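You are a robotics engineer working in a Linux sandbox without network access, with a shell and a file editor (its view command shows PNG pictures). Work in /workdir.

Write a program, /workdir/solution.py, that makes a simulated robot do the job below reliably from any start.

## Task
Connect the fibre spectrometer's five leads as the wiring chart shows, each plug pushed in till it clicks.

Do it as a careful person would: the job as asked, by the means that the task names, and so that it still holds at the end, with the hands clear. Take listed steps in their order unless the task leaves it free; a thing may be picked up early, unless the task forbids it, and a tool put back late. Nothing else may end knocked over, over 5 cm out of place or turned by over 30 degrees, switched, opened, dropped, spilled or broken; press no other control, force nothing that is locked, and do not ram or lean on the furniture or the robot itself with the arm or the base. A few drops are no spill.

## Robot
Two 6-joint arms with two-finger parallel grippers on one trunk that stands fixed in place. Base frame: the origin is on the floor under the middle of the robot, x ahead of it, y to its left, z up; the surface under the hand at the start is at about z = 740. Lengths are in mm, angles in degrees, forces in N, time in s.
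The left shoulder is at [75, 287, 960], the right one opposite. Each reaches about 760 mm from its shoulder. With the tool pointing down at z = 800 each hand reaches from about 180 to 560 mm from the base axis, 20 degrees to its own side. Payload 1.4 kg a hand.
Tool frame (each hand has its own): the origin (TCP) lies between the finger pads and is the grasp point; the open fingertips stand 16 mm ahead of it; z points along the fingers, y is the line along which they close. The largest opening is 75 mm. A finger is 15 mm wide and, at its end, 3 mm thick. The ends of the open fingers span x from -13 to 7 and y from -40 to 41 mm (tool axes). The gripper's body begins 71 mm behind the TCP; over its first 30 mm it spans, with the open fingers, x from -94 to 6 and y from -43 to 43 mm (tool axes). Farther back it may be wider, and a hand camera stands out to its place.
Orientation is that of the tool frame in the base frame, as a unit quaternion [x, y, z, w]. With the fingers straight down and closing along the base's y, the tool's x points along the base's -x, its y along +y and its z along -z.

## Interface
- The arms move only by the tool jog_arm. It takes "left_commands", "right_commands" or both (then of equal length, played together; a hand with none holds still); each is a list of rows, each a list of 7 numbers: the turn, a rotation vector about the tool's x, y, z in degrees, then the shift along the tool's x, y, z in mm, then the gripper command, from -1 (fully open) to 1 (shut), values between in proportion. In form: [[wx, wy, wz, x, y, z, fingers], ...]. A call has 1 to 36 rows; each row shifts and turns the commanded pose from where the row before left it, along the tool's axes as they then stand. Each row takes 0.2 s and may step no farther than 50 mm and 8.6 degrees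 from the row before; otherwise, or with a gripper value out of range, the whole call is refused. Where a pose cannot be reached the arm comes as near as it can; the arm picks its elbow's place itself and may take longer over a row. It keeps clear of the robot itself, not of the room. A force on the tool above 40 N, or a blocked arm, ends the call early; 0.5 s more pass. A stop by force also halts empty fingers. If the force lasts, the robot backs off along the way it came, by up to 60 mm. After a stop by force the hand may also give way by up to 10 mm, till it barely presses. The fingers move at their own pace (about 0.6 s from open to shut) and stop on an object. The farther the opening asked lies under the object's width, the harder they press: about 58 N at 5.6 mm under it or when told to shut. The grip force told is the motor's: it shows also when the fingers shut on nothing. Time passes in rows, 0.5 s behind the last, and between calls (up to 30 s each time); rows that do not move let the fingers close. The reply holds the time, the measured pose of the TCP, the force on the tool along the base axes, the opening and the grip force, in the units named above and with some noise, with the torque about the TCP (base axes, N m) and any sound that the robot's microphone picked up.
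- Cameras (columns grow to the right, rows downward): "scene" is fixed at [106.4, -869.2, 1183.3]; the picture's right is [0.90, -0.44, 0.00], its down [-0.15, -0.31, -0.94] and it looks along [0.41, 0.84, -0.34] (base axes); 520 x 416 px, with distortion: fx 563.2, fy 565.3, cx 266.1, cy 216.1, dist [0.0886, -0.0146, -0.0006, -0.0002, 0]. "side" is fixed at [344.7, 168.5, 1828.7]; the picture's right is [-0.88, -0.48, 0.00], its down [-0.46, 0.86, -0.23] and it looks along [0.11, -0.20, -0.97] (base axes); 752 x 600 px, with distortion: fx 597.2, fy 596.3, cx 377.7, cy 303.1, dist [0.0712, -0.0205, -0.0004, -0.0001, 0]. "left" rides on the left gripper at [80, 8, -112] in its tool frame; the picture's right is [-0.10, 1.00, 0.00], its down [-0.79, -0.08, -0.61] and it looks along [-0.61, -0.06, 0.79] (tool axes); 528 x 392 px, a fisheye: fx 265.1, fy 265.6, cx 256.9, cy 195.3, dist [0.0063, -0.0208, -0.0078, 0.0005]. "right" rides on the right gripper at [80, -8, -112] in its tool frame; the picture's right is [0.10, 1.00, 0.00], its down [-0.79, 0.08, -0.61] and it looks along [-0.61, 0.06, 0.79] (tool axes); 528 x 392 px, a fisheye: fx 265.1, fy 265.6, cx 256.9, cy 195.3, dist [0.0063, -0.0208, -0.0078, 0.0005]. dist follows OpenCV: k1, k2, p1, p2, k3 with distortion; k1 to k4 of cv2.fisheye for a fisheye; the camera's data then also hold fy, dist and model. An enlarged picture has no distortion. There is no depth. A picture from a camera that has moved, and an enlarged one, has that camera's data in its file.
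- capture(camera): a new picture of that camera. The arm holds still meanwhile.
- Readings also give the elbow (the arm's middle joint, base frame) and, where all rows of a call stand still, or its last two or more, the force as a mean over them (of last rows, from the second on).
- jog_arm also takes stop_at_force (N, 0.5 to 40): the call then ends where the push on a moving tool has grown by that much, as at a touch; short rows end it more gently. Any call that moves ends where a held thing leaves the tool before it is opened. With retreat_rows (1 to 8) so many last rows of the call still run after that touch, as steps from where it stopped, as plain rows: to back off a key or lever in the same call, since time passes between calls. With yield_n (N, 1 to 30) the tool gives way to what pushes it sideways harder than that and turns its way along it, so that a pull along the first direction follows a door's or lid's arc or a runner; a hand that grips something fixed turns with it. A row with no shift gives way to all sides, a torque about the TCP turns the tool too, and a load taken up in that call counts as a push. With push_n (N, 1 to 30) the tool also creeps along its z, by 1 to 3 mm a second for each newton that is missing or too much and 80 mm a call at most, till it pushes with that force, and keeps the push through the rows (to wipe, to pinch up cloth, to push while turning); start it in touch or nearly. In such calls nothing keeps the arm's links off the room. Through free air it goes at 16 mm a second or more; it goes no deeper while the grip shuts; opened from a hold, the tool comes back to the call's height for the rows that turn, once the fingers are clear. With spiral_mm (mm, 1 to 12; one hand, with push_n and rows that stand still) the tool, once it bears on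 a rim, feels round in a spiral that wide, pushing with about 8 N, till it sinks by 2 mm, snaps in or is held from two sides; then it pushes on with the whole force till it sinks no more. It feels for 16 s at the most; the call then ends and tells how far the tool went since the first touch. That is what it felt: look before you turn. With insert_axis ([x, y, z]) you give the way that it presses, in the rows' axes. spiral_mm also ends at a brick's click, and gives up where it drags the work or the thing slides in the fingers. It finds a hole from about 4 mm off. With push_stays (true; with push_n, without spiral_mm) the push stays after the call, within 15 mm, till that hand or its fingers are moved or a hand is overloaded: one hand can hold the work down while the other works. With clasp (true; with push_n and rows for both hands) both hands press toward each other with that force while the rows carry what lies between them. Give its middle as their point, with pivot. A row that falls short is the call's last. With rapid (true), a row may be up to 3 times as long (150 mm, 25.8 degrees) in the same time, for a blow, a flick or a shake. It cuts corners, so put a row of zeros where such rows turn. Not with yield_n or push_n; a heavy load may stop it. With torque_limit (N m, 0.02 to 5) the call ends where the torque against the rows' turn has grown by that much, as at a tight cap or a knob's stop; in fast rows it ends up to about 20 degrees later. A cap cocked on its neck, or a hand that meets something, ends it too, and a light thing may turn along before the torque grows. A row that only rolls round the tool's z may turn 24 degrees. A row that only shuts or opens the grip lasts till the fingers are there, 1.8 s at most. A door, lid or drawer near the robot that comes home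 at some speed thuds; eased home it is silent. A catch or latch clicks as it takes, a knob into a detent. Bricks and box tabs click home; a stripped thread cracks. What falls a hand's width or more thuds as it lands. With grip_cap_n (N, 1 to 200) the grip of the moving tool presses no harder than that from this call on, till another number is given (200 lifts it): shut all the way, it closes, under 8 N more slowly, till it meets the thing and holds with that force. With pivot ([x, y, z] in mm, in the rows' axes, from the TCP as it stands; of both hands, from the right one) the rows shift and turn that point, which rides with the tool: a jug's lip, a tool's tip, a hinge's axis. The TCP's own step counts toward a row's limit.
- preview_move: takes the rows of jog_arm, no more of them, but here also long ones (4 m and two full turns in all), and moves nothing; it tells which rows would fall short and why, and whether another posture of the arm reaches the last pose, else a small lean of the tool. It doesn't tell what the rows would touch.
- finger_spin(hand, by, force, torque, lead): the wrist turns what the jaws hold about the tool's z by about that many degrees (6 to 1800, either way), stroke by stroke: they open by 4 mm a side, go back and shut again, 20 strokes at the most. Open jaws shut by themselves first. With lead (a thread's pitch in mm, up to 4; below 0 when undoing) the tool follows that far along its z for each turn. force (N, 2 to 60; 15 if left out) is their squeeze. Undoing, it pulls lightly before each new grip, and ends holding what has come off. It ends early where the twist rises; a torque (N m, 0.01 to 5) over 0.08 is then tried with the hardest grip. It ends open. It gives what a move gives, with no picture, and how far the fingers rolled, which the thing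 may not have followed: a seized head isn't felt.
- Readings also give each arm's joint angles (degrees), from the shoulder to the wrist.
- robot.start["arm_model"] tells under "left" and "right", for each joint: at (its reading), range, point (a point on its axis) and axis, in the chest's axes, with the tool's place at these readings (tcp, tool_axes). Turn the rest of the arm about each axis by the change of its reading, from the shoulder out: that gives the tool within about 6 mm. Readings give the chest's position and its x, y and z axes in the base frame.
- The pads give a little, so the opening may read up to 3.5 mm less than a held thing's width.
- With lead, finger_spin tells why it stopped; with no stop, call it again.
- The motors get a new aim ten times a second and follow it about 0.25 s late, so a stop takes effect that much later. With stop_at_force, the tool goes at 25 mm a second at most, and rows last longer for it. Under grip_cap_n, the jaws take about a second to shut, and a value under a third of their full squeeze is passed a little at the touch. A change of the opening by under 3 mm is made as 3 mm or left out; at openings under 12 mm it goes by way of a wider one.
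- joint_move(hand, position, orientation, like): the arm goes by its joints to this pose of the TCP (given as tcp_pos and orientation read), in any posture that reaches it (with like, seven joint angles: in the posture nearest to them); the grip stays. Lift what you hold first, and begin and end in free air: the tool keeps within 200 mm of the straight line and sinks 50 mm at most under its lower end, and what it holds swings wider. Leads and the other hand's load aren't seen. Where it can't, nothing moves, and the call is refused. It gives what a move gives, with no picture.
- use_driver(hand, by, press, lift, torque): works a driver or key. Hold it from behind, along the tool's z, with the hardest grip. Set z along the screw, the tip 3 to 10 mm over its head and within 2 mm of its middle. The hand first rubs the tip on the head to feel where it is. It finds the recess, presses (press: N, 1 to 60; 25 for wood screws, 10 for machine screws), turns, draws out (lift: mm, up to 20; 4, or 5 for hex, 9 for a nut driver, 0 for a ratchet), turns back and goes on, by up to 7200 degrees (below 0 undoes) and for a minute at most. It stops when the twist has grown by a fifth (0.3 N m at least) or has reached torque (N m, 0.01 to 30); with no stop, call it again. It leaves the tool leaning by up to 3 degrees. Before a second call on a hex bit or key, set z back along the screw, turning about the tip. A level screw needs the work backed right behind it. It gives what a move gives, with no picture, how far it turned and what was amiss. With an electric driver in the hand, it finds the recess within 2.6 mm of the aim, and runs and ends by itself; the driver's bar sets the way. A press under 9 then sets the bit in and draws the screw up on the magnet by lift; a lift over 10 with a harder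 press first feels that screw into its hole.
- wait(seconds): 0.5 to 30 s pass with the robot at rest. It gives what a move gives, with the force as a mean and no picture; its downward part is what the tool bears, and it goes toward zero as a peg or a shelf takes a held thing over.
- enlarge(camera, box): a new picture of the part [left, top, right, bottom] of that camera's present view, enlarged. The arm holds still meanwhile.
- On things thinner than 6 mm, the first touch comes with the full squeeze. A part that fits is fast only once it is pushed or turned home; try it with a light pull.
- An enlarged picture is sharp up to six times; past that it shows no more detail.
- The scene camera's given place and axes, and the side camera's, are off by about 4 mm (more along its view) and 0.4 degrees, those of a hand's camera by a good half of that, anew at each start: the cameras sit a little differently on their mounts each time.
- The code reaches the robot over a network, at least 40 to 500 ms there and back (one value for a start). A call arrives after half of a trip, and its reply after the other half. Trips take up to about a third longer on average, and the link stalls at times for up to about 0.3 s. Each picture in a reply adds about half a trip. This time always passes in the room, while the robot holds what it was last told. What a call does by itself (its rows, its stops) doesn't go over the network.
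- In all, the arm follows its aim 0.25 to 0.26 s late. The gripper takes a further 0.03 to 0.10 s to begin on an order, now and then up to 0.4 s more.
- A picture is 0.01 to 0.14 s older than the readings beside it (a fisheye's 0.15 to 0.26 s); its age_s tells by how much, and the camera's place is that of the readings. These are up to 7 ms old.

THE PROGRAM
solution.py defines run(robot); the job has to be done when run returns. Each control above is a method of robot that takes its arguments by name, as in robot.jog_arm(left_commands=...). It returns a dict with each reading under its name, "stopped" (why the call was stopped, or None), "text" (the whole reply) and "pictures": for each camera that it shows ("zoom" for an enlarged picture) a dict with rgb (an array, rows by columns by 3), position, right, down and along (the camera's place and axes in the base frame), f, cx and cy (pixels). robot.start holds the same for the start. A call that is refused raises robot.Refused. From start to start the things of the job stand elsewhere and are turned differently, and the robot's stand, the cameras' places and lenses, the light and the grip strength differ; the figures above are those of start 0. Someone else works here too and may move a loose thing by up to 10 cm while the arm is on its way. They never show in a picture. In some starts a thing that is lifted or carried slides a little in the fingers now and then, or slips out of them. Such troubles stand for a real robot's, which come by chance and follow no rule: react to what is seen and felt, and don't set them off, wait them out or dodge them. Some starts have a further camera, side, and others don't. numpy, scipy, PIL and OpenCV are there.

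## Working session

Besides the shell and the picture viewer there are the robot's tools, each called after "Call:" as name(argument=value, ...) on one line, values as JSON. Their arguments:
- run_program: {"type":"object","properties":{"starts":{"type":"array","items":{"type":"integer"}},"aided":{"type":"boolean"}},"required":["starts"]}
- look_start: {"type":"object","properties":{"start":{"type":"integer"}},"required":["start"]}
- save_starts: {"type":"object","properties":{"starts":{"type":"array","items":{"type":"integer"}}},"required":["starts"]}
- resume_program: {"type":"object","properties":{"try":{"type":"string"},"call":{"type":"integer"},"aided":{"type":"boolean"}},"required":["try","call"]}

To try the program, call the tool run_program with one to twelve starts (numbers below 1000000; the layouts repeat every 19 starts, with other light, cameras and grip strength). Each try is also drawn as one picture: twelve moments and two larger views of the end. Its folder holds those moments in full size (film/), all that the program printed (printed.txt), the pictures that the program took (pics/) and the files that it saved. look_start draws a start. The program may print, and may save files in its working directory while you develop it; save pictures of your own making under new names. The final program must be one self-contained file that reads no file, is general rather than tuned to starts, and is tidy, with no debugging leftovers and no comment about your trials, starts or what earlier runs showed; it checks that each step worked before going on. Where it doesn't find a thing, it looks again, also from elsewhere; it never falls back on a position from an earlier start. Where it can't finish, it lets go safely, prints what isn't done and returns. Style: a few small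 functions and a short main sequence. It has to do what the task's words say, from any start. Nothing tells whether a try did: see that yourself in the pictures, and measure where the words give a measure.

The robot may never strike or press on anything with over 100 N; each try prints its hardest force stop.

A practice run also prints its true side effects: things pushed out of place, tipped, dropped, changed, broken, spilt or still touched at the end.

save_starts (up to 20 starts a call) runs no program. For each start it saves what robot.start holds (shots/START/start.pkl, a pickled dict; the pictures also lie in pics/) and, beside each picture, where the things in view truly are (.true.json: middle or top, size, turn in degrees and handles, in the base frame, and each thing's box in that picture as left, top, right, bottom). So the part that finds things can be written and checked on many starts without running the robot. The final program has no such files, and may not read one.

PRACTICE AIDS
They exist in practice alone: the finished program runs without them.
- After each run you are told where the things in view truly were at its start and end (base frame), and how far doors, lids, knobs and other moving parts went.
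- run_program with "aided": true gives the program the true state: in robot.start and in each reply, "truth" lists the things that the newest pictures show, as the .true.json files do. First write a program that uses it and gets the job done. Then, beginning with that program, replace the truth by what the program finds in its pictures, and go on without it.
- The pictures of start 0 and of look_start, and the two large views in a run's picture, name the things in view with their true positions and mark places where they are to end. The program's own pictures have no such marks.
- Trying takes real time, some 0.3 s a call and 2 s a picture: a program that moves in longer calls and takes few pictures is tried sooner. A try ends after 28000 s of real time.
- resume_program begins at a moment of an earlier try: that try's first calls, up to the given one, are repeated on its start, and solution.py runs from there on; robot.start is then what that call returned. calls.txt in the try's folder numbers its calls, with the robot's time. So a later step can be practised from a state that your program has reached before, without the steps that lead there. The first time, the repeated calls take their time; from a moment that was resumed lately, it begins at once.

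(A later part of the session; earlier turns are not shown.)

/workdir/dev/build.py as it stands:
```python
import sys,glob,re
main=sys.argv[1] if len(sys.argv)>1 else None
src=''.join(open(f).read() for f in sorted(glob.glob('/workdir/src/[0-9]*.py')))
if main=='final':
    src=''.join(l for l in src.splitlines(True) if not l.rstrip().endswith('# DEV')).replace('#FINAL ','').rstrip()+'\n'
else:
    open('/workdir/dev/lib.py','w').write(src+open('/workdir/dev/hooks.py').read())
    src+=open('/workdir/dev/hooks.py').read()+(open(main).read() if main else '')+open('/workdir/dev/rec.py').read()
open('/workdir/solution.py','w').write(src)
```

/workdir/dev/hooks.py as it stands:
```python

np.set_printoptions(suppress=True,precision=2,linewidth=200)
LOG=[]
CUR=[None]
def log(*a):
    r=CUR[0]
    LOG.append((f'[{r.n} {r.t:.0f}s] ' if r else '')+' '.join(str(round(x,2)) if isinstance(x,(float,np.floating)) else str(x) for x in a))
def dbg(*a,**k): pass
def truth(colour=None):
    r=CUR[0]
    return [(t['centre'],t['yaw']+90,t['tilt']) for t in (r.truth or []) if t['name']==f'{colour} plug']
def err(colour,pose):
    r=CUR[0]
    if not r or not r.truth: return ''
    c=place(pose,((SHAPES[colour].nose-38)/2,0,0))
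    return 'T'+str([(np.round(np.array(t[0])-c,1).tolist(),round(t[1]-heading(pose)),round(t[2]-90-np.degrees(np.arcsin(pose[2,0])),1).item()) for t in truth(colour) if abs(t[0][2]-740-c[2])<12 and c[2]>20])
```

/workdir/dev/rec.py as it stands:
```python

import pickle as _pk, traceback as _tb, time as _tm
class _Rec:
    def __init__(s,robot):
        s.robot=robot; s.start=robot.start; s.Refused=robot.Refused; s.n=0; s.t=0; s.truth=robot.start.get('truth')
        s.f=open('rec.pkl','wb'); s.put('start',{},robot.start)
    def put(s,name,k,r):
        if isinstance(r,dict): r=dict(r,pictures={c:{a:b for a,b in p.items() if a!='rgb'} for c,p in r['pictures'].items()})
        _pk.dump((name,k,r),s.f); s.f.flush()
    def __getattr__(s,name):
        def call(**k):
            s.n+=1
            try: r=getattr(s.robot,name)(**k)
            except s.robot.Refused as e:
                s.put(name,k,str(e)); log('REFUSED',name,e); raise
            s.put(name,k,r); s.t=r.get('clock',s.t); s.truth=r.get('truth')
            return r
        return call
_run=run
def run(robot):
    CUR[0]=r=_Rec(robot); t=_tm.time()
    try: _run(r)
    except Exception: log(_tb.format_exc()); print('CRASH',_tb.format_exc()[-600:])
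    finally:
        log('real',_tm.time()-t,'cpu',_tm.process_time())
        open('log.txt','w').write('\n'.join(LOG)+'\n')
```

Call:
run_program(starts=[113,115,116,119,120,123,124,126,128,129,147,148])

```text
start 113: the program ran to its end; ended at 845 s after 754 calls; force stops 0; side effects: none; picture: runs/034_start113/film.png
truly, at the start (base frame, mm): power lead middle [308.0, 297.0, 743.0]; black plug middle [418.0, 360.0, 746.0], turned -82.0 degrees; black plug middle [431.0, 265.0, 746.0], turned -82.0 degrees; fibre lead middle [255.0, 79.0, 742.0]; orange plug middle [362.0, 151.0, 746.0], turned -78.0 degrees; orange plug middle [382.0, 57.0, 746.0], turned -78.0 degrees; shutter lead middle [310.0, 0.0, 743.0]; green plug middle [439.0, 0.0, 746.0], turned -112.0 degrees; green plug middle [403.0, -89.0, 746.0], turned -112.0 degrees; fibre lead middle [364.0, -91.0, 743.0]; blue plug middle [488.0, -53.0, 746.0], turned -95.0 degrees; blue plug middle [480.0, -149.0, 746.0], turned -95.0 degrees; data lead middle [337.0, -420.0, 743.0]; red plug middle [434.0, -338.0, 746.0], turned -72.0 degrees; red plug middle [463.0, -429.0, 746.0], turned -72.0 degrees
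truly, at the end (base frame, mm): power lead middle [425.0, 238.0, 759.0]; black plug middle [541.0, 295.0, 780.0], turned -90.0 degrees; black plug middle [540.0, 190.0, 780.0], turned -90.0 degrees; fibre lead middle [427.0, 56.0, 758.0]; orange plug middle [543.0, 135.0, 780.0], turned -90.0 degrees; orange plug middle [543.0, -15.0, 780.0], turned -90.0 degrees; shutter lead middle [438.0, -44.0, 757.0]; green plug middle [542.0, 80.0, 780.0], turned -90.0 degrees; green plug middle [542.0, -165.0, 780.0], turned -90.0 degrees; fibre lead middle [427.0, -147.0, 758.0]; blue plug middle [543.0, -69.0, 780.0], turned -90.0 degrees; blue plug middle [543.0, -220.0, 780.0], turned -90.0 degrees; data lead middle [426.0, -327.0, 758.0]; red plug middle [540.0, -275.0, 780.0], turned -90.0 degrees; red plug middle [540.0, -385.0, 780.0], turned -90.0 degrees
10 of 10 plugs are in.

start 115: the program ran to its end; ended at 780 s after 736 calls; force stops 0; side effects: none; picture: runs/034_start115/film.png
truly, at the start (base frame, mm): power lead middle [393.0, 442.0, 743.0]; black plug middle [504.0, 504.0, 746.0], turned -83.0 degrees; black plug middle [516.0, 409.0, 746.0], turned -83.0 degrees; fibre lead middle [376.0, 132.0, 743.0]; orange plug middle [501.0, 166.0, 746.0], turned -96.0 degrees; orange plug middle [490.0, 71.0, 746.0], turned -96.0 degrees; shutter lead middle [280.0, 21.0, 742.0]; green plug middle [409.0, 20.0, 746.0], turned -112.0 degrees; green plug middle [373.0, -69.0, 747.0], turned -112.0 degrees; fibre lead middle [372.0, -108.0, 743.0]; blue plug middle [477.0, -65.0, 746.0], turned -77.0 degrees; blue plug middle [498.0, -158.0, 746.0], turned -77.0 degrees; data lead middle [384.0, -268.0, 743.0]; red plug middle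 [510.0, -253.0, 746.0], turned -106.0 degrees; red plug middle [484.0, -346.0, 746.0], turned -106.0 degrees
truly, at the end (base frame, mm): power lead middle [425.0, 339.0, 758.0]; black plug middle [541.0, 395.0, 780.0], turned -89.0 degrees; black plug middle [541.0, 290.0, 780.0], turned -90.0 degrees; fibre lead middle [427.0, 162.0, 757.0]; orange plug middle [543.0, 235.0, 780.0], turned -90.0 degrees; orange plug middle [543.0, 85.0, 780.0], turned -90.0 degrees; shutter lead middle [437.0, 60.0, 759.0]; green plug middle [542.0, 180.0, 780.0], turned -90.0 degrees; green plug middle [542.0, -65.0, 780.0], turned -90.0 degrees; fibre lead middle [433.0, -22.0, 757.0]; blue plug middle [543.0, 31.0, 780.0], turned -90.0 degrees; blue plug middle [543.0, -120.0, 780.0], turned -90.0 degrees; data lead middle [426.0, -226.0, 758.0]; red plug middle [540.0, -175.0, 780.0], turned -90.0 degrees; red plug middle [540.0, -285.0, 780.0], turned -90.0 degrees
10 of 10 plugs are in.

start 116: the program ran to its end; ended at 1056 s after 893 calls; force stops 0; side effects: none; picture: runs/034_start116/film.png
truly, at the start (base frame, mm): power lead middle [310.0, 377.0, 743.0]; black plug middle [421.0, 439.0, 746.0], turned -83.0 degrees; black plug middle [433.0, 344.0, 746.0], turned -83.0 degrees; fibre lead middle [403.0, 276.0, 743.0]; orange plug middle [523.0, 326.0, 746.0], turned -89.0 degrees; orange plug middle [524.0, 230.0, 746.0], turned -89.0 degrees; shutter lead middle [366.0, 87.0, 743.0]; green plug middle [485.0, 135.0, 746.0], turned -90.0 degrees; green plug middle [485.0, 39.0, 746.0], turned -90.0 degrees; fibre lead middle [355.0, -83.0, 743.0]; blue plug middle [457.0, -3.0, 746.0], turned -74.0 degrees; blue plug middle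 [484.0, -96.0, 746.0], turned -74.0 degrees; data lead middle [270.0, -105.0, 742.0]; red plug middle [397.0, -106.0, 746.0], turned -113.0 degrees; red plug middle [359.0, -194.0, 746.0], turned -113.0 degrees
truly, at the end (base frame, mm): power lead middle [425.0, 347.0, 759.0]; black plug middle [541.0, 395.0, 780.0], turned -90.0 degrees; black plug middle [541.0, 290.0, 780.0], turned -90.0 degrees; fibre lead middle [427.0, 157.0, 758.0]; orange plug middle [543.0, 235.0, 780.0], turned -90.0 degrees; orange plug middle [543.0, 85.0, 780.0], turned -90.0 degrees; shutter lead middle [437.0, 60.0, 758.0]; green plug middle [542.0, 180.0, 780.0], turned -89.0 degrees; green plug middle [542.0, -65.0, 780.0], turned -90.0 degrees; fibre lead middle [428.0, -50.0, 757.0]; blue plug middle [543.0, 31.0, 780.0], turned -90.0 degrees; blue plug middle [543.0, -120.0, 780.0], turned -90.0 degrees; data lead middle [426.0, -235.0, 758.0]; red plug middle [540.0, -175.0, 780.0], turned -90.0 degrees; red plug middle [540.0, -285.0, 780.0], turned -90.0 degrees
10 of 10 plugs are in.

start 119: the program ran to its end; ended at 1099 s after 796 calls; force stops 0; side effects: none; picture: runs/034_start119/film.png
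truly, at the start (base frame, mm): power lead middle [286.0, 291.0, 742.0]; black plug middle [351.0, 400.0, 746.0], turned -53.0 degrees; black plug middle [409.0, 323.0, 746.0], turned -53.0 degrees; fibre lead middle [377.0, 286.0, 743.0]; orange plug middle [490.0, 333.0, 746.0], turned -84.0 degrees; orange plug middle [499.0, 237.0, 746.0], turned -84.0 degrees; shutter lead middle [377.0, 49.0, 743.0]; green plug middle [484.0, 122.0, 746.0], turned -78.0 degrees; green plug middle [504.0, 28.0, 746.0], turned -78.0 degrees; fibre lead middle [403.0, -123.0, 743.0]; blue plug middle [524.0, -78.0, 746.0], turned -91.0 degrees; blue plug middle [522.0, -174.0, 746.0], turned -91.0 degrees; data lead middle [353.0, -276.0, 743.0]; red plug middle [447.0, -191.0, 746.0], turned -70.0 degrees; red plug middle [480.0, -281.0, 746.0], turned -70.0 degrees
truly, at the end (base frame, mm): power lead middle [425.0, 347.0, 759.0]; black plug middle [541.0, 395.0, 780.0], turned -90.0 degrees; black plug middle [541.0, 290.0, 780.0], turned -90.0 degrees; fibre lead middle [429.0, 168.0, 757.0]; orange plug middle [543.0, 235.0, 780.0], turned -90.0 degrees; orange plug middle [543.0, 85.0, 780.0], turned -90.0 degrees; shutter lead middle [438.0, 60.0, 757.0]; green plug middle [542.0, 180.0, 780.0], turned -90.0 degrees; green plug middle [542.0, -65.0, 780.0], turned -90.0 degrees; fibre lead middle [427.0, -44.0, 757.0]; blue plug middle [543.0, 31.0, 780.0], turned -90.0 degrees; blue plug middle [543.0, -120.0, 780.0], turned -90.0 degrees; data lead middle [426.0, -227.0, 758.0]; red plug middle [540.0, -175.0, 780.0], turned -90.0 degrees; red plug middle [540.0, -285.0, 780.0], turned -90.0 degrees
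10 of 10 plugs are in.

start 120: the program ran to its end; ended at 796 s after 816 calls; force stops 0; side effects: none; picture: runs/034_start120/film.png
truly, at the start (base frame, mm): power lead middle [229.0, 479.0, 742.0]; black plug middle [356.0, 492.0, 746.0], turned -106.0 degrees; black plug middle [329.0, 400.0, 746.0], turned -106.0 degrees; fibre lead middle [257.0, 263.0, 743.0]; orange plug middle [379.0, 305.0, 746.0], turned -93.0 degrees; orange plug middle [374.0, 209.0, 746.0], turned -93.0 degrees; shutter lead middle [306.0, 62.0, 743.0]; green plug middle [405.0, 146.0, 746.0], turned -72.0 degrees; green plug middle [435.0, 54.0, 746.0], turned -72.0 degrees; fibre lead middle [329.0, -106.0, 743.0]; blue plug middle [425.0, -19.0, 746.0], turned -69.0 degrees; blue plug middle [459.0, -108.0, 746.0], turned -69.0 degrees; data lead middle [373.0, -348.0, 743.0]; red plug middle [452.0, -249.0, 746.0], turned -61.0 degrees; red plug middle [499.0, -333.0, 746.0], turned -61.0 degrees
truly, at the end (base frame, mm): power lead middle [375.0, 388.0, 757.0]; black plug middle [490.0, 445.0, 779.0], turned -90.0 degrees; black plug middle [491.0, 340.0, 780.0], turned -90.0 degrees; fibre lead middle [377.0, 206.0, 758.0]; orange plug middle [493.0, 285.0, 780.0], turned -90.0 degrees; orange plug middle [493.0, 135.0, 780.0], turned -90.0 degrees; shutter lead middle [388.0, 110.0, 757.0]; green plug middle [492.0, 230.0, 780.0], turned -90.0 degrees; green plug middle [492.0, -15.0, 780.0], turned -90.0 degrees; fibre lead middle [377.0, 8.0, 758.0]; blue plug middle [493.0, 81.0, 780.0], turned -90.0 degrees; blue plug middle [493.0, -70.0, 780.0], turned -90.0 degrees; data lead middle [376.0, -178.0, 758.0]; red plug middle [490.0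, -125.0, 780.0], turned -90.0 degrees; red plug middle [490.0, -235.0, 780.0], turned -90.0 degrees
10 of 10 plugs are in.

start 123: the program ran to its end; ended at 1053 s after 866 calls; force stops 0; side effects: none; picture: runs/034_start123/film.png
truly, at the start (base frame, mm): power lead middle [344.0, 453.0, 743.0]; black plug middle [472.0, 450.0, 746.0], turned -113.0 degrees; black plug middle [433.0, 362.0, 746.0], turned -113.0 degrees; fibre lead middle [357.0, 199.0, 743.0]; orange plug middle [461.0, 275.0, 746.0], turned -75.0 degrees; orange plug middle [485.0, 182.0, 746.0], turned -75.0 degrees; shutter lead middle [370.0, 63.0, 743.0]; green plug middle [495.0, 92.0, 746.0], turned -99.0 degrees; green plug middle [480.0, -2.0, 746.0], turned -99.0 degrees; fibre lead middle [351.0, -114.0, 743.0]; blue plug middle [462.0, -47.0, 746.0], turned -81.0 degrees; blue plug middle [477.0, -142.0, 746.0], turned -81.0 degrees; data lead middle [267.0, -142.0, 741.0]; red plug middle [381.0, -85.0, 747.0], turned -86.0 degrees; red plug middle [388.0, -181.0, 746.0], turned -86.0 degrees
truly, at the end (base frame, mm): power lead middle [425.0, 338.0, 759.0]; black plug middle [541.0, 395.0, 780.0], turned -90.0 degrees; black plug middle [541.0, 290.0, 780.0], turned -90.0 degrees; fibre lead middle [427.0, 157.0, 758.0]; orange plug middle [543.0, 235.0, 780.0], turned -90.0 degrees; orange plug middle [543.0, 85.0, 780.0], turned -90.0 degrees; shutter lead middle [438.0, 56.0, 756.0]; green plug middle [542.0, 180.0, 780.0], turned -90.0 degrees; green plug middle [542.0, -65.0, 780.0], turned -90.0 degrees; fibre lead middle [427.0, -43.0, 758.0]; blue plug middle [543.0, 31.0, 780.0], turned -90.0 degrees; blue plug middle [543.0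, -120.0, 780.0], turned -90.0 degrees; data lead middle [426.0, -234.0, 758.0]; red plug middle [540.0, -175.0, 780.0], turned -90.0 degrees; red plug middle [540.0, -285.0, 780.0], turned -90.0 degrees
10 of 10 plugs are in.

start 124: the program ran to its end; ended at 904 s after 764 calls; force stops 0; side effects: none; picture: runs/034_start124/film.png
truly, at the start (base frame, mm): power lead middle [395.0, 266.0, 743.0]; black plug middle [458.0, 376.0, 746.0], turned -52.0 degrees; black plug middle [517.0, 301.0, 746.0], turned -52.0 degrees; fibre lead middle [341.0, 192.0, 743.0]; orange plug middle [443.0, 271.0, 746.0], turned -74.0 degrees; orange plug middle [469.0, 179.0, 746.0], turned -74.0 degrees; shutter lead middle [420.0, 80.0, 743.0]; green plug middle [549.0, 84.0, 746.0], turned -110.0 degrees; green plug middle [517.0, -6.0, 746.0], turned -110.0 degrees; fibre lead middle [393.0, -53.0, 743.0]; blue plug middle [519.0, -83.0, 746.0], turned -125.0 degrees; blue plug middle [464.0, -162.0, 746.0], turned -125.0 degrees; data lead middle [312.0, -291.0, 743.0]; red plug middle [424.0, -232.0, 746.0], turned -84.0 degrees; red plug middle [433.0, -327.0, 746.0], turned -84.0 degrees
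truly, at the end (base frame, mm): power lead middle [434.0, 261.0, 758.0]; black plug middle [541.0, 345.0, 780.0], turned -90.0 degrees; black plug middle [541.0, 240.0, 780.0], turned -90.0 degrees; fibre lead middle [429.0, 120.0, 756.0]; orange plug middle [543.0, 185.0, 780.0], turned -90.0 degrees; orange plug middle [543.0, 35.0, 780.0], turned -90.0 degrees; shutter lead middle [438.0, 6.0, 756.0]; green plug middle [542.0, 130.0, 780.0], turned -90.0 degrees; green plug middle [542.0, -115.0, 780.0], turned -90.0 degrees; fibre lead middle [427.0, -97.0, 758.0]; blue plug middle [543.0, -19.0, 780.0], turned -90.0 degrees; blue plug middle [543.0, -170.0, 780.0], turned -90.0 degrees; data lead middle [426.0, -285.0, 758.0]; red plug middle [540.0, -225.0, 780.0], turned -90.0 degrees; red plug middle [540.0, -335.0, 780.0], turned -90.0 degrees
10 of 10 plugs are in.

start 126: the program ran to its end; ended at 895 s after 699 calls; force stops 0; side effects: none; picture: runs/034_start126/film.png
truly, at the start (base frame, mm): power lead middle [331.0, 383.0, 743.0]; black plug middle [419.0, 473.0, 746.0], turned -64.0 degrees; black plug middle [459.0, 386.0, 746.0], turned -70.0 degrees; fibre lead middle [358.0, 285.0, 743.0]; orange plug middle [486.0, 297.0, 746.0], turned -101.0 degrees; orange plug middle [460.0, 206.0, 746.0], turned -106.0 degrees; shutter lead middle [351.0, 99.0, 743.0]; green plug middle [473.0, 142.0, 746.0], turned -92.0 degrees; green plug middle [469.0, 46.0, 746.0], turned -92.0 degrees; fibre lead middle [350.0, -39.0, 743.0]; blue plug middle [479.0, -45.0, 746.0], turned -114.0 degrees; blue plug middle [440.0, -132.0, 746.0], turned -114.0 degrees; data lead middle [404.0, -229.0, 743.0]; red plug middle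 [529.0, -210.0, 746.0], turned -103.0 degrees; red plug middle [507.0, -303.0, 746.0], turned -103.0 degrees
truly, at the end (base frame, mm): power lead middle [433.0, 363.0, 758.0]; black plug middle [541.0, 445.0, 780.0], turned -90.0 degrees; black plug middle [541.0, 340.0, 780.0], turned -90.0 degrees; fibre lead middle [430.0, 222.0, 756.0]; orange plug middle [543.0, 285.0, 780.0], turned -90.0 degrees; orange plug middle [543.0, 135.0, 780.0], turned -90.0 degrees; shutter lead middle [438.0, 110.0, 757.0]; green plug middle [542.0, 230.0, 780.0], turned -89.0 degrees; green plug middle [542.0, -15.0, 780.0], turned -90.0 degrees; fibre lead middle [427.0, 9.0, 757.0]; blue plug middle [543.0, 81.0, 780.0], turned -90.0 degrees; blue plug middle [543.0, -70.0, 780.0], turned -90.0 degrees; data lead middle [426.0, -176.0, 758.0]; red plug middle [540.0, -125.0, 780.0], turned -90.0 degrees; red plug middle [540.0, -235.0, 780.0], turned -90.0 degrees
10 of 10 plugs are in.

start 128: the program ran to its end; ended at 1089 s after 801 calls; force stops 0; side effects: none; picture: runs/034_start128/film.png
truly, at the start (base frame, mm): power lead middle [381.0, 499.0, 743.0]; black plug middle [508.0, 496.0, 746.0], turned -113.0 degrees; black plug middle [470.0, 408.0, 746.0], turned -113.0 degrees; fibre lead middle [351.0, 212.0, 743.0]; orange plug middle [475.0, 248.0, 746.0], turned -95.0 degrees; orange plug middle [466.0, 153.0, 746.0], turned -95.0 degrees; shutter lead middle [291.0, 33.0, 743.0]; green plug middle [383.0, 126.0, 746.0], turned -67.0 degrees; green plug middle [419.0, 35.0, 746.0], turned -66.0 degrees; fibre lead middle [337.0, -73.0, 743.0]; blue plug middle [446.0, -6.0, 746.0], turned -83.0 degrees; blue plug middle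 [464.0, -101.0, 746.0], turned -82.0 degrees; data lead middle [339.0, -237.0, 743.0]; red plug middle [458.0, -192.0, 746.0], turned -92.0 degrees; red plug middle [455.0, -288.0, 746.0], turned -92.0 degrees
truly, at the end (base frame, mm): power lead middle [375.0, 341.0, 759.0]; black plug middle [490.0, 395.0, 781.0], turned -90.0 degrees; black plug middle [491.0, 290.0, 780.0], turned -90.0 degrees; fibre lead middle [377.0, 159.0, 758.0]; orange plug middle [493.0, 235.0, 780.0], turned -90.0 degrees; orange plug middle [493.0, 85.0, 780.0], turned -90.0 degrees; shutter lead middle [389.0, 61.0, 755.0]; green plug middle [492.0, 180.0, 780.0], turned -90.0 degrees; green plug middle [492.0, -65.0, 780.0], turned -90.0 degrees; fibre lead middle [381.0, -30.0, 757.0]; blue plug middle [493.0, 31.0, 780.0], turned -90.0 degrees; blue plug middle [493.0, -120.0, 780.0], turned -90.0 degrees; data lead middle [376.0, -235.0, 758.0]; red plug middle [490.0, -175.0, 780.0], turned -90.0 degrees; red plug middle [490.0, -285.0, 780.0], turned -90.0 degrees
Trying again: the black plug has slipped.
10 of 10 plugs are in.

start 129: the program ran to its end; ended at 1215 s after 1177 calls; force stops 0; side effects: none; picture: runs/034_start129/film.png
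truly, at the start (base frame, mm): power lead middle [294.0, 145.0, 743.0]; black plug middle [414.0, 187.0, 746.0], turned -93.0 degrees; black plug middle [409.0, 92.0, 746.0], turned -93.0 degrees; fibre lead middle [286.0, -31.0, 743.0]; orange plug middle [385.0, 52.0, 746.0], turned -72.0 degrees; orange plug middle [415.0, -40.0, 746.0], turned -72.0 degrees; shutter lead middle [258.0, -105.0, 744.0]; green plug middle [345.0, -14.0, 746.0], turned -65.0 degrees; green plug middle [389.0, -98.0, 746.0], turned -66.0 degrees; fibre lead middle [308.0, -200.0, 743.0]; blue plug middle [427.0, -155.0, 746.0], turned -88.0 degrees; blue plug middle [429.0, -251.0, 746.0], turned -89.0 degrees; data lead middle [265.0, -386.0, 743.0]; red plug middle [392.0, -375.0, 746.0], turned -107.0 degrees; red plug middle [363.0, -467.0, 746.0], turned -107.0 degrees; wiring chart middle [726.0, -136.0, 916.0], turned -91.0 degrees
truly, at the end (base frame, mm): power lead middle [325.0, 196.0, 759.0]; black plug middle [441.0, 245.0, 780.0], turned -90.0 degrees; black plug middle [441.0, 140.0, 780.0], turned -90.0 degrees; fibre lead middle [330.0, 9.0, 754.0]; orange plug middle [443.0, 85.0, 780.0], turned -90.0 degrees; orange plug middle [443.0, -65.0, 780.0], turned -90.0 degrees; shutter lead middle [361.0, -81.0, 761.0]; green plug middle [442.0, 30.0, 780.0], turned -89.0 degrees; green plug middle [442.0, -214.0, 780.0], turned -92.0 degrees; fibre lead middle [327.0, -191.0, 758.0]; blue plug middle [443.0, -119.0, 780.0], turned -90.0 degrees; blue plug middle [443.0, -270.0, 780.0], turned -90.0 degrees; data lead middle [326.0, -385.0, 758.0]; red plug middle [440.0, -325.0, 780.0], turned -90.0 degrees; red plug middle [440.0, -435.0, 780.0], turned -90.0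 degrees
Trying again: the blue plug has slipped.
Trying again: the blue plug has slipped.
Trying again: the fingers did not close on the blue lead alone.
10 of 10 plugs are in.

start 147: the program ran to its end; ended at 968 s after 782 calls; force stops 0; side effects: none; picture: runs/034_start147/film.png
truly, at the start (base frame, mm): power lead middle [381.0, 499.0, 743.0]; black plug middle [508.0, 496.0, 746.0], turned -113.0 degrees; black plug middle [470.0, 408.0, 746.0], turned -113.0 degrees; fibre lead middle [351.0, 212.0, 743.0]; orange plug middle [475.0, 248.0, 746.0], turned -95.0 degrees; orange plug middle [466.0, 153.0, 746.0], turned -95.0 degrees; shutter lead middle [291.0, 33.0, 743.0]; green plug middle [383.0, 126.0, 746.0], turned -67.0 degrees; green plug middle [419.0, 35.0, 746.0], turned -66.0 degrees; fibre lead middle [337.0, -73.0, 743.0]; blue plug middle [446.0, -6.0, 746.0], turned -83.0 degrees; blue plug middle [464.0, -101.0, 746.0], turned -82.0 degrees; data lead middle [339.0, -237.0, 743.0]; red plug middle [458.0, -192.0, 746.0], turned -92.0 degrees; red plug middle [455.0, -288.0, 746.0], turned -92.0 degrees
truly, at the end (base frame, mm): power lead middle [375.0, 341.0, 758.0]; black plug middle [491.0, 395.0, 780.0], turned -90.0 degrees; black plug middle [491.0, 290.0, 780.0], turned -90.0 degrees; fibre lead middle [377.0, 159.0, 758.0]; orange plug middle [493.0, 235.0, 780.0], turned -90.0 degrees; orange plug middle [493.0, 85.0, 780.0], turned -90.0 degrees; shutter lead middle [389.0, 61.0, 755.0]; green plug middle [492.0, 180.0, 780.0], turned -90.0 degrees; green plug middle [492.0, -65.0, 780.0], turned -90.0 degrees; fibre lead middle [381.0, -31.0, 757.0]; blue plug middle [493.0, 31.0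, 780.0], turned -90.0 degrees; blue plug middle [493.0, -120.0, 780.0], turned -90.0 degrees; data lead middle [376.0, -235.0, 758.0]; red plug middle [490.0, -175.0, 780.0], turned -90.0 degrees; red plug middle [490.0, -285.0, 780.0], turned -90.0 degrees
10 of 10 plugs are in.

start 148: the program ran to its end; ended at 1041 s after 1096 calls; force stops 0; side effects: none; picture: runs/034_start148/film.png
truly, at the start (base frame, mm): power lead middle [294.0, 145.0, 743.0]; black plug middle [414.0, 187.0, 746.0], turned -93.0 degrees; black plug middle [409.0, 92.0, 746.0], turned -93.0 degrees; fibre lead middle [286.0, -31.0, 743.0]; orange plug middle [385.0, 52.0, 746.0], turned -72.0 degrees; orange plug middle [415.0, -40.0, 746.0], turned -72.0 degrees; shutter lead middle [258.0, -105.0, 744.0]; green plug middle [345.0, -14.0, 746.0], turned -65.0 degrees; green plug middle [389.0, -98.0, 746.0], turned -66.0 degrees; fibre lead middle [308.0, -200.0, 743.0]; blue plug middle [427.0, -155.0, 746.0], turned -88.0 degrees; blue plug middle [429.0, -251.0, 746.0], turned -89.0 degrees; data lead middle [265.0, -386.0, 743.0]; red plug middle [392.0, -375.0, 746.0], turned -107.0 degrees; red plug middle [363.0, -467.0, 746.0], turned -107.0 degrees; wiring chart middle [726.0, -136.0, 916.0], turned -91.0 degrees
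truly, at the end (base frame, mm): power lead middle [325.0, 196.0, 759.0]; black plug middle [441.0, 245.0, 780.0], turned -90.0 degrees; black plug middle [441.0, 140.0, 780.0], turned -90.0 degrees; fibre lead middle [330.0, 9.0, 754.0]; orange plug middle [443.0, 85.0, 780.0], turned -90.0 degrees; orange plug middle [443.0, -65.0, 780.0], turned -90.0 degrees; shutter lead middle [370.0, -84.0, 766.0]; green plug middle [442.0, 30.0, 780.0], turned -89.0 degrees; green plug middle [442.0, -214.0, 780.0], turned -92.0 degrees; fibre lead middle [327.0, -191.0, 758.0]; blue plug middle [443.0, -119.0, 780.0], turned -90.0 degrees; blue plug middle [443.0, -270.0, 780.0], turned -90.0 degrees; data lead middle [326.0, -385.0, 758.0]; red plug middle [440.0, -325.0, 780.0], turned -90.0 degrees; red plug middle [440.0, -435.0, 780.0], turned -90.0 degrees
Trying again: the blue plug has slipped.
10 of 10 plugs are in.
```

```bash
cd /workdir && python3 dev/brief.py 034_start113 034_start120 034_start128 | grep "black\|start" | cut -c1-230; grep -h "check power\|check light source POWER" runs/034_start{113,120,128}/log.txt | cut -c1-120; python3 dev/brief.py 034_start129 034_start148 | cut -c1-215; grep -B1 NARROW runs/034*/log.txt | cut -c1-150
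```

```text
034_start113
171 l black (-123,130,7) G46,0,0 POWER c(2,0,0 0.9) h(1,0.8,-1 0.6) !snap F18@3.4(-25,6) k-0.2/0.7
220 l black (-134,225,30) G46,0,0 OUT c(2,0,0 0.9) h(2,0.5,-1 0.6) !snap F18@3.0(-21,5) k1.5/0.7
034_start120
227 l black (-175,115,-16) G46,0,0 POWER c(2,-0,0 0.9) h(1,0.0,-1 0.7) !snap F24@3.0(-29,7) k-0.1/0.9
536 l black (-146,206,27) G46,0,-10 OUT c(-8,1,-2 0.9) h(-0,0.3,3 0.4) !snap F15@-9.6(-25,13) k0.5/0.6
034_start128
482 l black (-34,173,-23) G46,0,0 POWER c(2,-0,-0 0.5) h(0,0.6,-1 0.7) !snap F24@2.4(-27,3) k1.6/0.9
533 l black (4,256,12) G46,4,-20 OUT c(-7,2,-4 0.8) h(2,-3.4,18 0.4) h(2,-3.5,18 0.4) h(1,-3.1,18 0.4) [551 lay [-60. 248.17 6.5 ] 0 0] [555 FAILED the black plug has slipped] k-14.3/0.1
714 l black (-44,248,14) G46,4,0 OUT c(3,-1,-2 0.9) h(0,0.6,-1 0.6) !snap F21@2.9(-24,6) k1.9/0.8 k1.9/0.8 k-0.1/0.9 k-0.1/1.0 k-0.1/1.0 k-0.3/1.0 k-0.1/1.0 k-0.1/1.0 k0.1/1.0 k0.1/0.9 k0.2/1.0 [801 real 1589.48 cpu 95.34]
[213 230s] check light source POWER [-0.19 -0.05 -0.02 -1.02  0.12 -0.37] 0.73
[262 286s] check power unit OUT [ 1.53  0.07 -0.01 -1.14 -0.11 -0.29] 0.7
[716 803s] check power unit OUT [ 1.48  0.04 -0.01 -1.03 -0.11 -0.33] 0.68
[720 806s] check light source POWER [ 1.45 -0.01  0.   -1.07 -0.16 -0.13] 0.77
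[273 246s] check light source POWER [-0.14  0.06 -0.04 -0.81  0.23 -0.32] 0.89
[576 538s] check power unit OUT [ 0.53  0.08 -0.01 -1.42 -0.17 -0.58] 0.61
[778 757s] check power unit OUT [ 1.05  0.13 -0.01 -1.76 -0.2  -0.12] 0.69
[782 760s] check light source POWER [-0.27  0.06 -0.04 -0.74  0.23 -0.27] 0.88
[528 708s] check light source POWER [ 1.55  0.07  0.01 -0.45 -0.21 -0.17] 0.86
[559 753s] check power unit OUT [-14.35  -0.17  -0.     0.02  -0.    -0.03] 0.13
[758 1032s] check power unit OUT [ 1.87  0.04  0.   -0.55 -0.22  0.17] 0.79
[762 1036s] check power unit OUT [ 1.85  0.05  0.   -0.39 -0.22  0.17] 0.77
[766 1040s] check light source POWER [-0.14  0.09 -0.04  0.24  0.18 -0.08] 0.89
034_start129
159 r blue (-28,-240,2) G46,0,0 SHIFT c(0,0,-0 0.9) [175 lay [ -60. -262.64 6.5 ] 0 0]
195 r blue (-60,-262,-8) G30,0,0 SHIFT c(2,0,-0 0.9) [214 lay [ -60. -313.67 6.5 ] 0 0]
236 r blue (-28,-336,1) G46,0,-20 SHIFT P0.3 c(-1,-0,-1 0.9) [250 lay [ -60. -365.49 6.5 ] 0 0]
270 r blue (-65,-312,-22) G30,0,0 SHIFT c(2,-1,0 1.0) [291 lay [ -60. -318.34 6.5 ] 0 0]
330 r red (-91,-552,-17) G46,0,10 DATA c(-1,-1,0 1.0) h(2,0.2,-0 0.7) !snap F18@0.3(-24,7) k0.5/1.0
393 l black (-39,103,-3) G46,0,0 OUT c(1,-0,-0 0.9) h(0,0.8,-1 0.5) !snap F24@2.4(-24,0) k-0.2/0.8
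450 l black (-44,7,-3) G46,0,0 POWER c(1,-0,-0 0.8) h(-0,0.9,-1 0.6) !snap F18@2.7(-25,6) k-0.2/0.9
509 l orange (-71,-34,18) G40,0,0 LIGHT c(-0,0,-0 0.9) h(2,0.6,-0 0.5) !snap F15@1.1(-21,7) k0.0/1.0
561 r red (-61,-460,-17) G46,0,0 DATA c(1,-1,0 1.0) h(2,0.4,-1 0.7) !snap F24@1.1(-20,-5) k0.1/1.0
677 r green (-111,-100,26) G46,0,20 SHUTTER c(-3,0,-0 0.9) h(4,2.0,-1 0.7) F15@-11.2(-19,3) h(1,-0.1,-0 0.7) !snap F15@2.4(-25,8) k0.3/1.0
760 r green (-47,-192,30) G46,0,0 SYNC c(3,0,0 0.9) h(-0,-0.1,-1 0.7) !snap F21@3.1(-31,10) k0.2/1.0
814 r orange (-42,-125,18) G46,0,0 IN c(-1,-0,0 1.0) h(0,-0.7,-0 0.6) !snap F21@0.6(-27,6) k-0.1/1.0
875 r blue (-60,-314,-38) G46,4,0 OUT P2.0 c(3,-0,-0 0.9) h(0,0.3,2 0.2) h(0,0.1,6 0.2) h(0,0.3,2 0.2) [900 lay [ -60. -239.66 6.5 ] 0 0] [904 FAILED the blue plug has slipped] k-
936 r blue (-54,-237,-9) G40,0,0 OUT c(-1,0,0 0.7) h(0,0.9,4 0.2) h(1,0.7,4 0.2) h(1,0.7,4 0.2) [960 lay [ -60. -200.78 6.5 ] 0 0] [964 FAILED the blue plug has slipped] k-
1003 r blue (-52,-199,-1) G46,0,10 OUT c(-2,0,0 1.0) [1019 FAILED the fingers did not close on the blue lead alone] k-
1037 r blue (-27,-197,5) G46,0,0 OUT c(1,1,-1 1.0) h(-0,0.7,-0 0.6) !snap F18@1.5(-26,8) k-0.1/1.0
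1089 r blue (-62,-364,-17) G46,0,0 FIBRE c(1,0,-0 0.9) h(1,0.2,0 0.6) !snap F21@0.4(-25,4) k0.1/1.0 k1.7/0.8 k1.4/0.8 k-0.1/1.0 k-0.3/1.0 k-0.1/0.9 k-0.1/1.0 k-0.8/0.9 k0.2/1.0 k0.1/1.0 k0.2/1.0 [1177 real 2029.44 c
034_start148
158 r blue (-28,-241,2) G46,0,0 SHIFT c(1,1,0 0.9) [174 lay [ -60. -263. 6.5] 0 0]
194 r blue (-60,-264,-8) G30,0,0 SHIFT c(2,-0,-0 0.9) [212 lay [ -60. -314.46 6.5 ] 0 0]
234 r blue (-28,-336,1) G46,0,-20 SHIFT P0.4 c(-1,-0,-0 0.9) [248 lay [ -60. -365.52 6.5 ] 0 0]
268 r blue (-64,-312,-21) G30,0,0 SHIFT c(2,-1,-0 0.9) [289 lay [ -60. -318.26 6.5 ] 0 0]
328 r red (-91,-552,-17) G46,0,10 DATA c(-1,-1,1 1.0) h(1,-0.1,-0 0.7) !snap F18@1.1(-24,7) k0.3/1.0
380 r red (-62,-460,-17) G46,0,0 DATA c(1,-1,0 1.0) h(1,-0.5,-1 0.7) F15@-8.0(-17,3) h(0,-0.0,-0 0.7) F15@-7.8(-16,1) h(-0,0.0,0 0.7) !snap F24@1.2(-31,7) k0.1/1.0
489 l black (-39,103,-3) G46,0,0 OUT c(0,-0,0 1.0) h(1,0.1,-1 0.7) !snap F18@2.5(-23,6) k1.5/0.8
542 l black (-44,7,-3) G46,0,0 POWER c(0,0,0 0.9) h(-0,1.0,-1 0.7) !snap F24@2.7(-29,7) k1.6/0.8
602 l orange (-71,-34,18) G46,0,0 LIGHT c(1,0,0 1.0) h(0,0.8,-1 0.7) !snap F15@2.0(-22,8) k-0.1/1.0
714 r green (-111,-100,26) G46,0,20 SHUTTER c(-2,-0,0 0.9) h(2,-0.5,-1 0.7) !snap F18@1.1(-22,3) k0.1/1.0
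770 r green (-46,-192,30) G46,0,0 SYNC c(3,1,1 0.8) h(-0,0.5,-1 0.7) !snap F18@3.6(-28,12) k0.2/0.9
822 r orange (-42,-126,18) G46,0,0 IN c(2,0,0 0.8) h(-1,1.0,-1 0.6) !snap F21@1.9(-26,6) k-0.1/1.0
883 r blue (-61,-314,-41) G46,4,0 OUT P2.0 c(4,-0,-0 0.9) h(1,1.1,6 0.2) h(0,1.2,6 0.2) h(0,-0.1,6 0.2) [908 lay [ -60. -239.7 6.5] 0 0] [912 FAILED the blue plug has slipped] k-
942 r blue (-53,-237,-12) G40,0,0 OUT c(-1,-0,-0 0.7) h(1,-0.1,7 0.3) h(4,-0.8,5 0.3) !snap F21@-2.2(-26,6) k-0.6/0.9
1008 r blue (-61,-364,-14) G40,0,0 FIBRE c(2,0,-0 0.8) h(0,-0.1,-1 0.5) !snap F21@1.8(-25,3) k-0.1/1.0 k1.5/0.8 k1.5/0.8 k-0.2/1.0 k-0.1/0.9 k-0.2/1.0 k-0.4/0.9 k-0.2/0.9 k-0.1/1.0 k0.1/1.0 k0.2/0.9 [1096 real 1831.
runs/034_start116/log.txt-[328 385s] grasp [-0.74  0.57  0.29  0.11  0.23  0.04] 20.1 [-0.06  0.04 -0.07] 
runs/034_start116/log.txt:[334 392s] grasp [1.35 1.23 1.17 0.07 0.13 0.05] 16.7 [-0.88 -0.85  3.7 ] NARROW
--
runs/034_start116/log.txt-[410 484s] grasp [-0.89  0.28  0.8  -0.02 -0.28  0.16] 19.0 [-0.08 -0.05  0.01] 
runs/034_start116/log.txt:[416 492s] grasp [ 2.22  1.43  3.56 -0.17 -0.68  0.18] 16.7 [-1.42 -0.81  3.28] NARROW
--
runs/034_start129/log.txt-[1011 1017s] grasp [-0.09 -0.86 -1.28 -0.23  0.13 -0.26] 14.9 [-0.29 -1.11  1.96] 
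runs/034_start129/log.txt:[1017 1029s] grasp [ 5.45  3.42  5.46  0.7  -1.48 -0.44] 9.5 [-3.86 -2.42  8.76] NARROW
```

View /workdir/runs/034_start148/film.png

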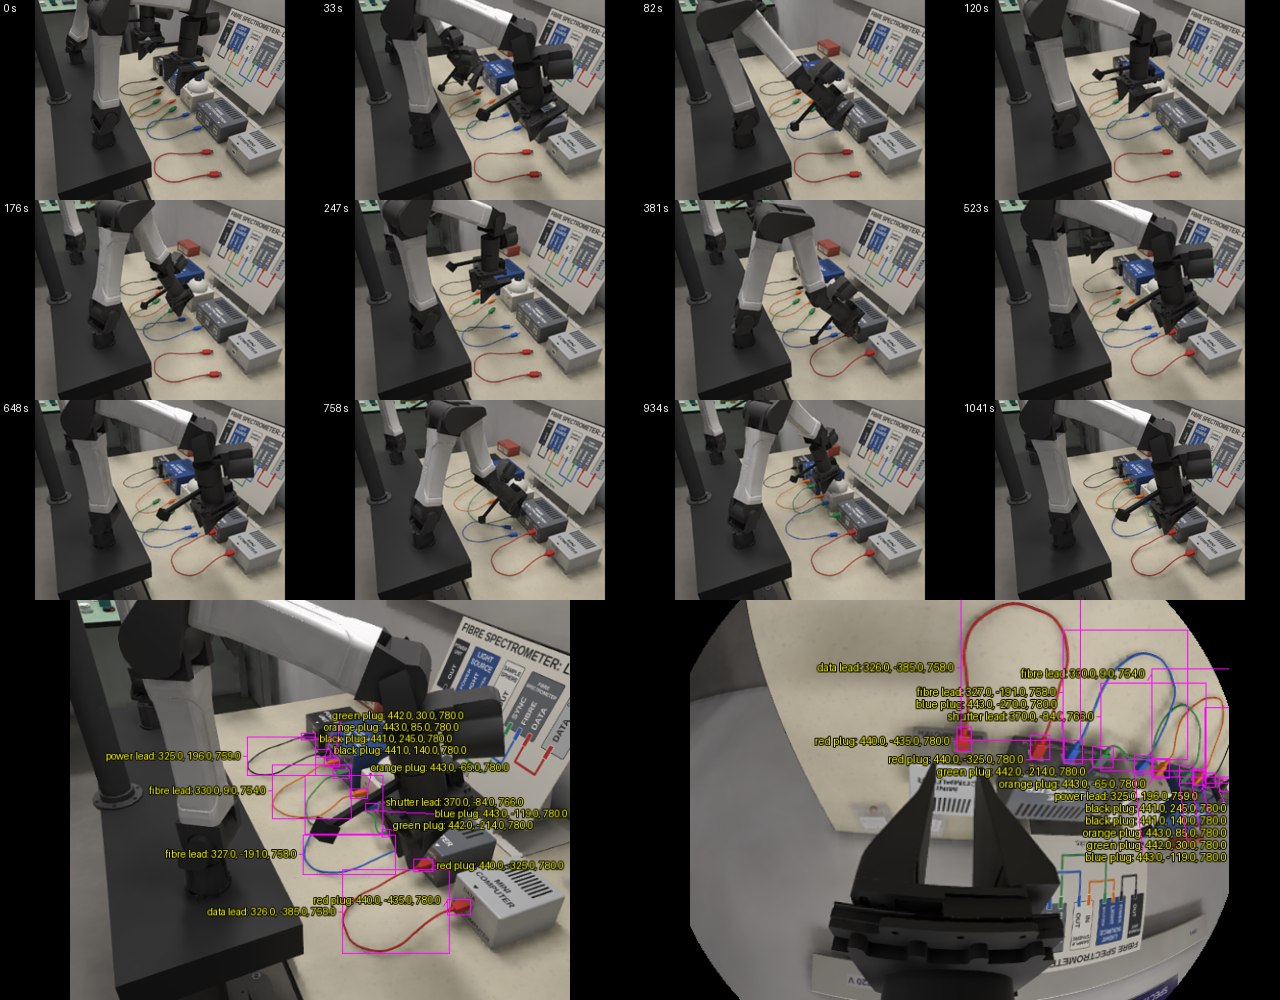

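```bash
cd /workdir; ls; wc -l src/*; python3 dev/build.py final; python3 dev/lint.py; wc -l solution.py; awk 'length>120' solution.py | head
```

```text
data
dev
pics
runs
shots
solution.py
src
src_v1
src_v2
src_v3
src_v4
src_v5
src_v6
start0
view
  144 src/10_core.py
  115 src/20_row.py
  207 src/30_plug.py
  258 src/40_arm.py
  148 src/50_survey.py
  213 src/60_plan.py
  222 src/70_hands.py
   75 src/80_run.py
 1382 total
unused []
1359 solution.py
```

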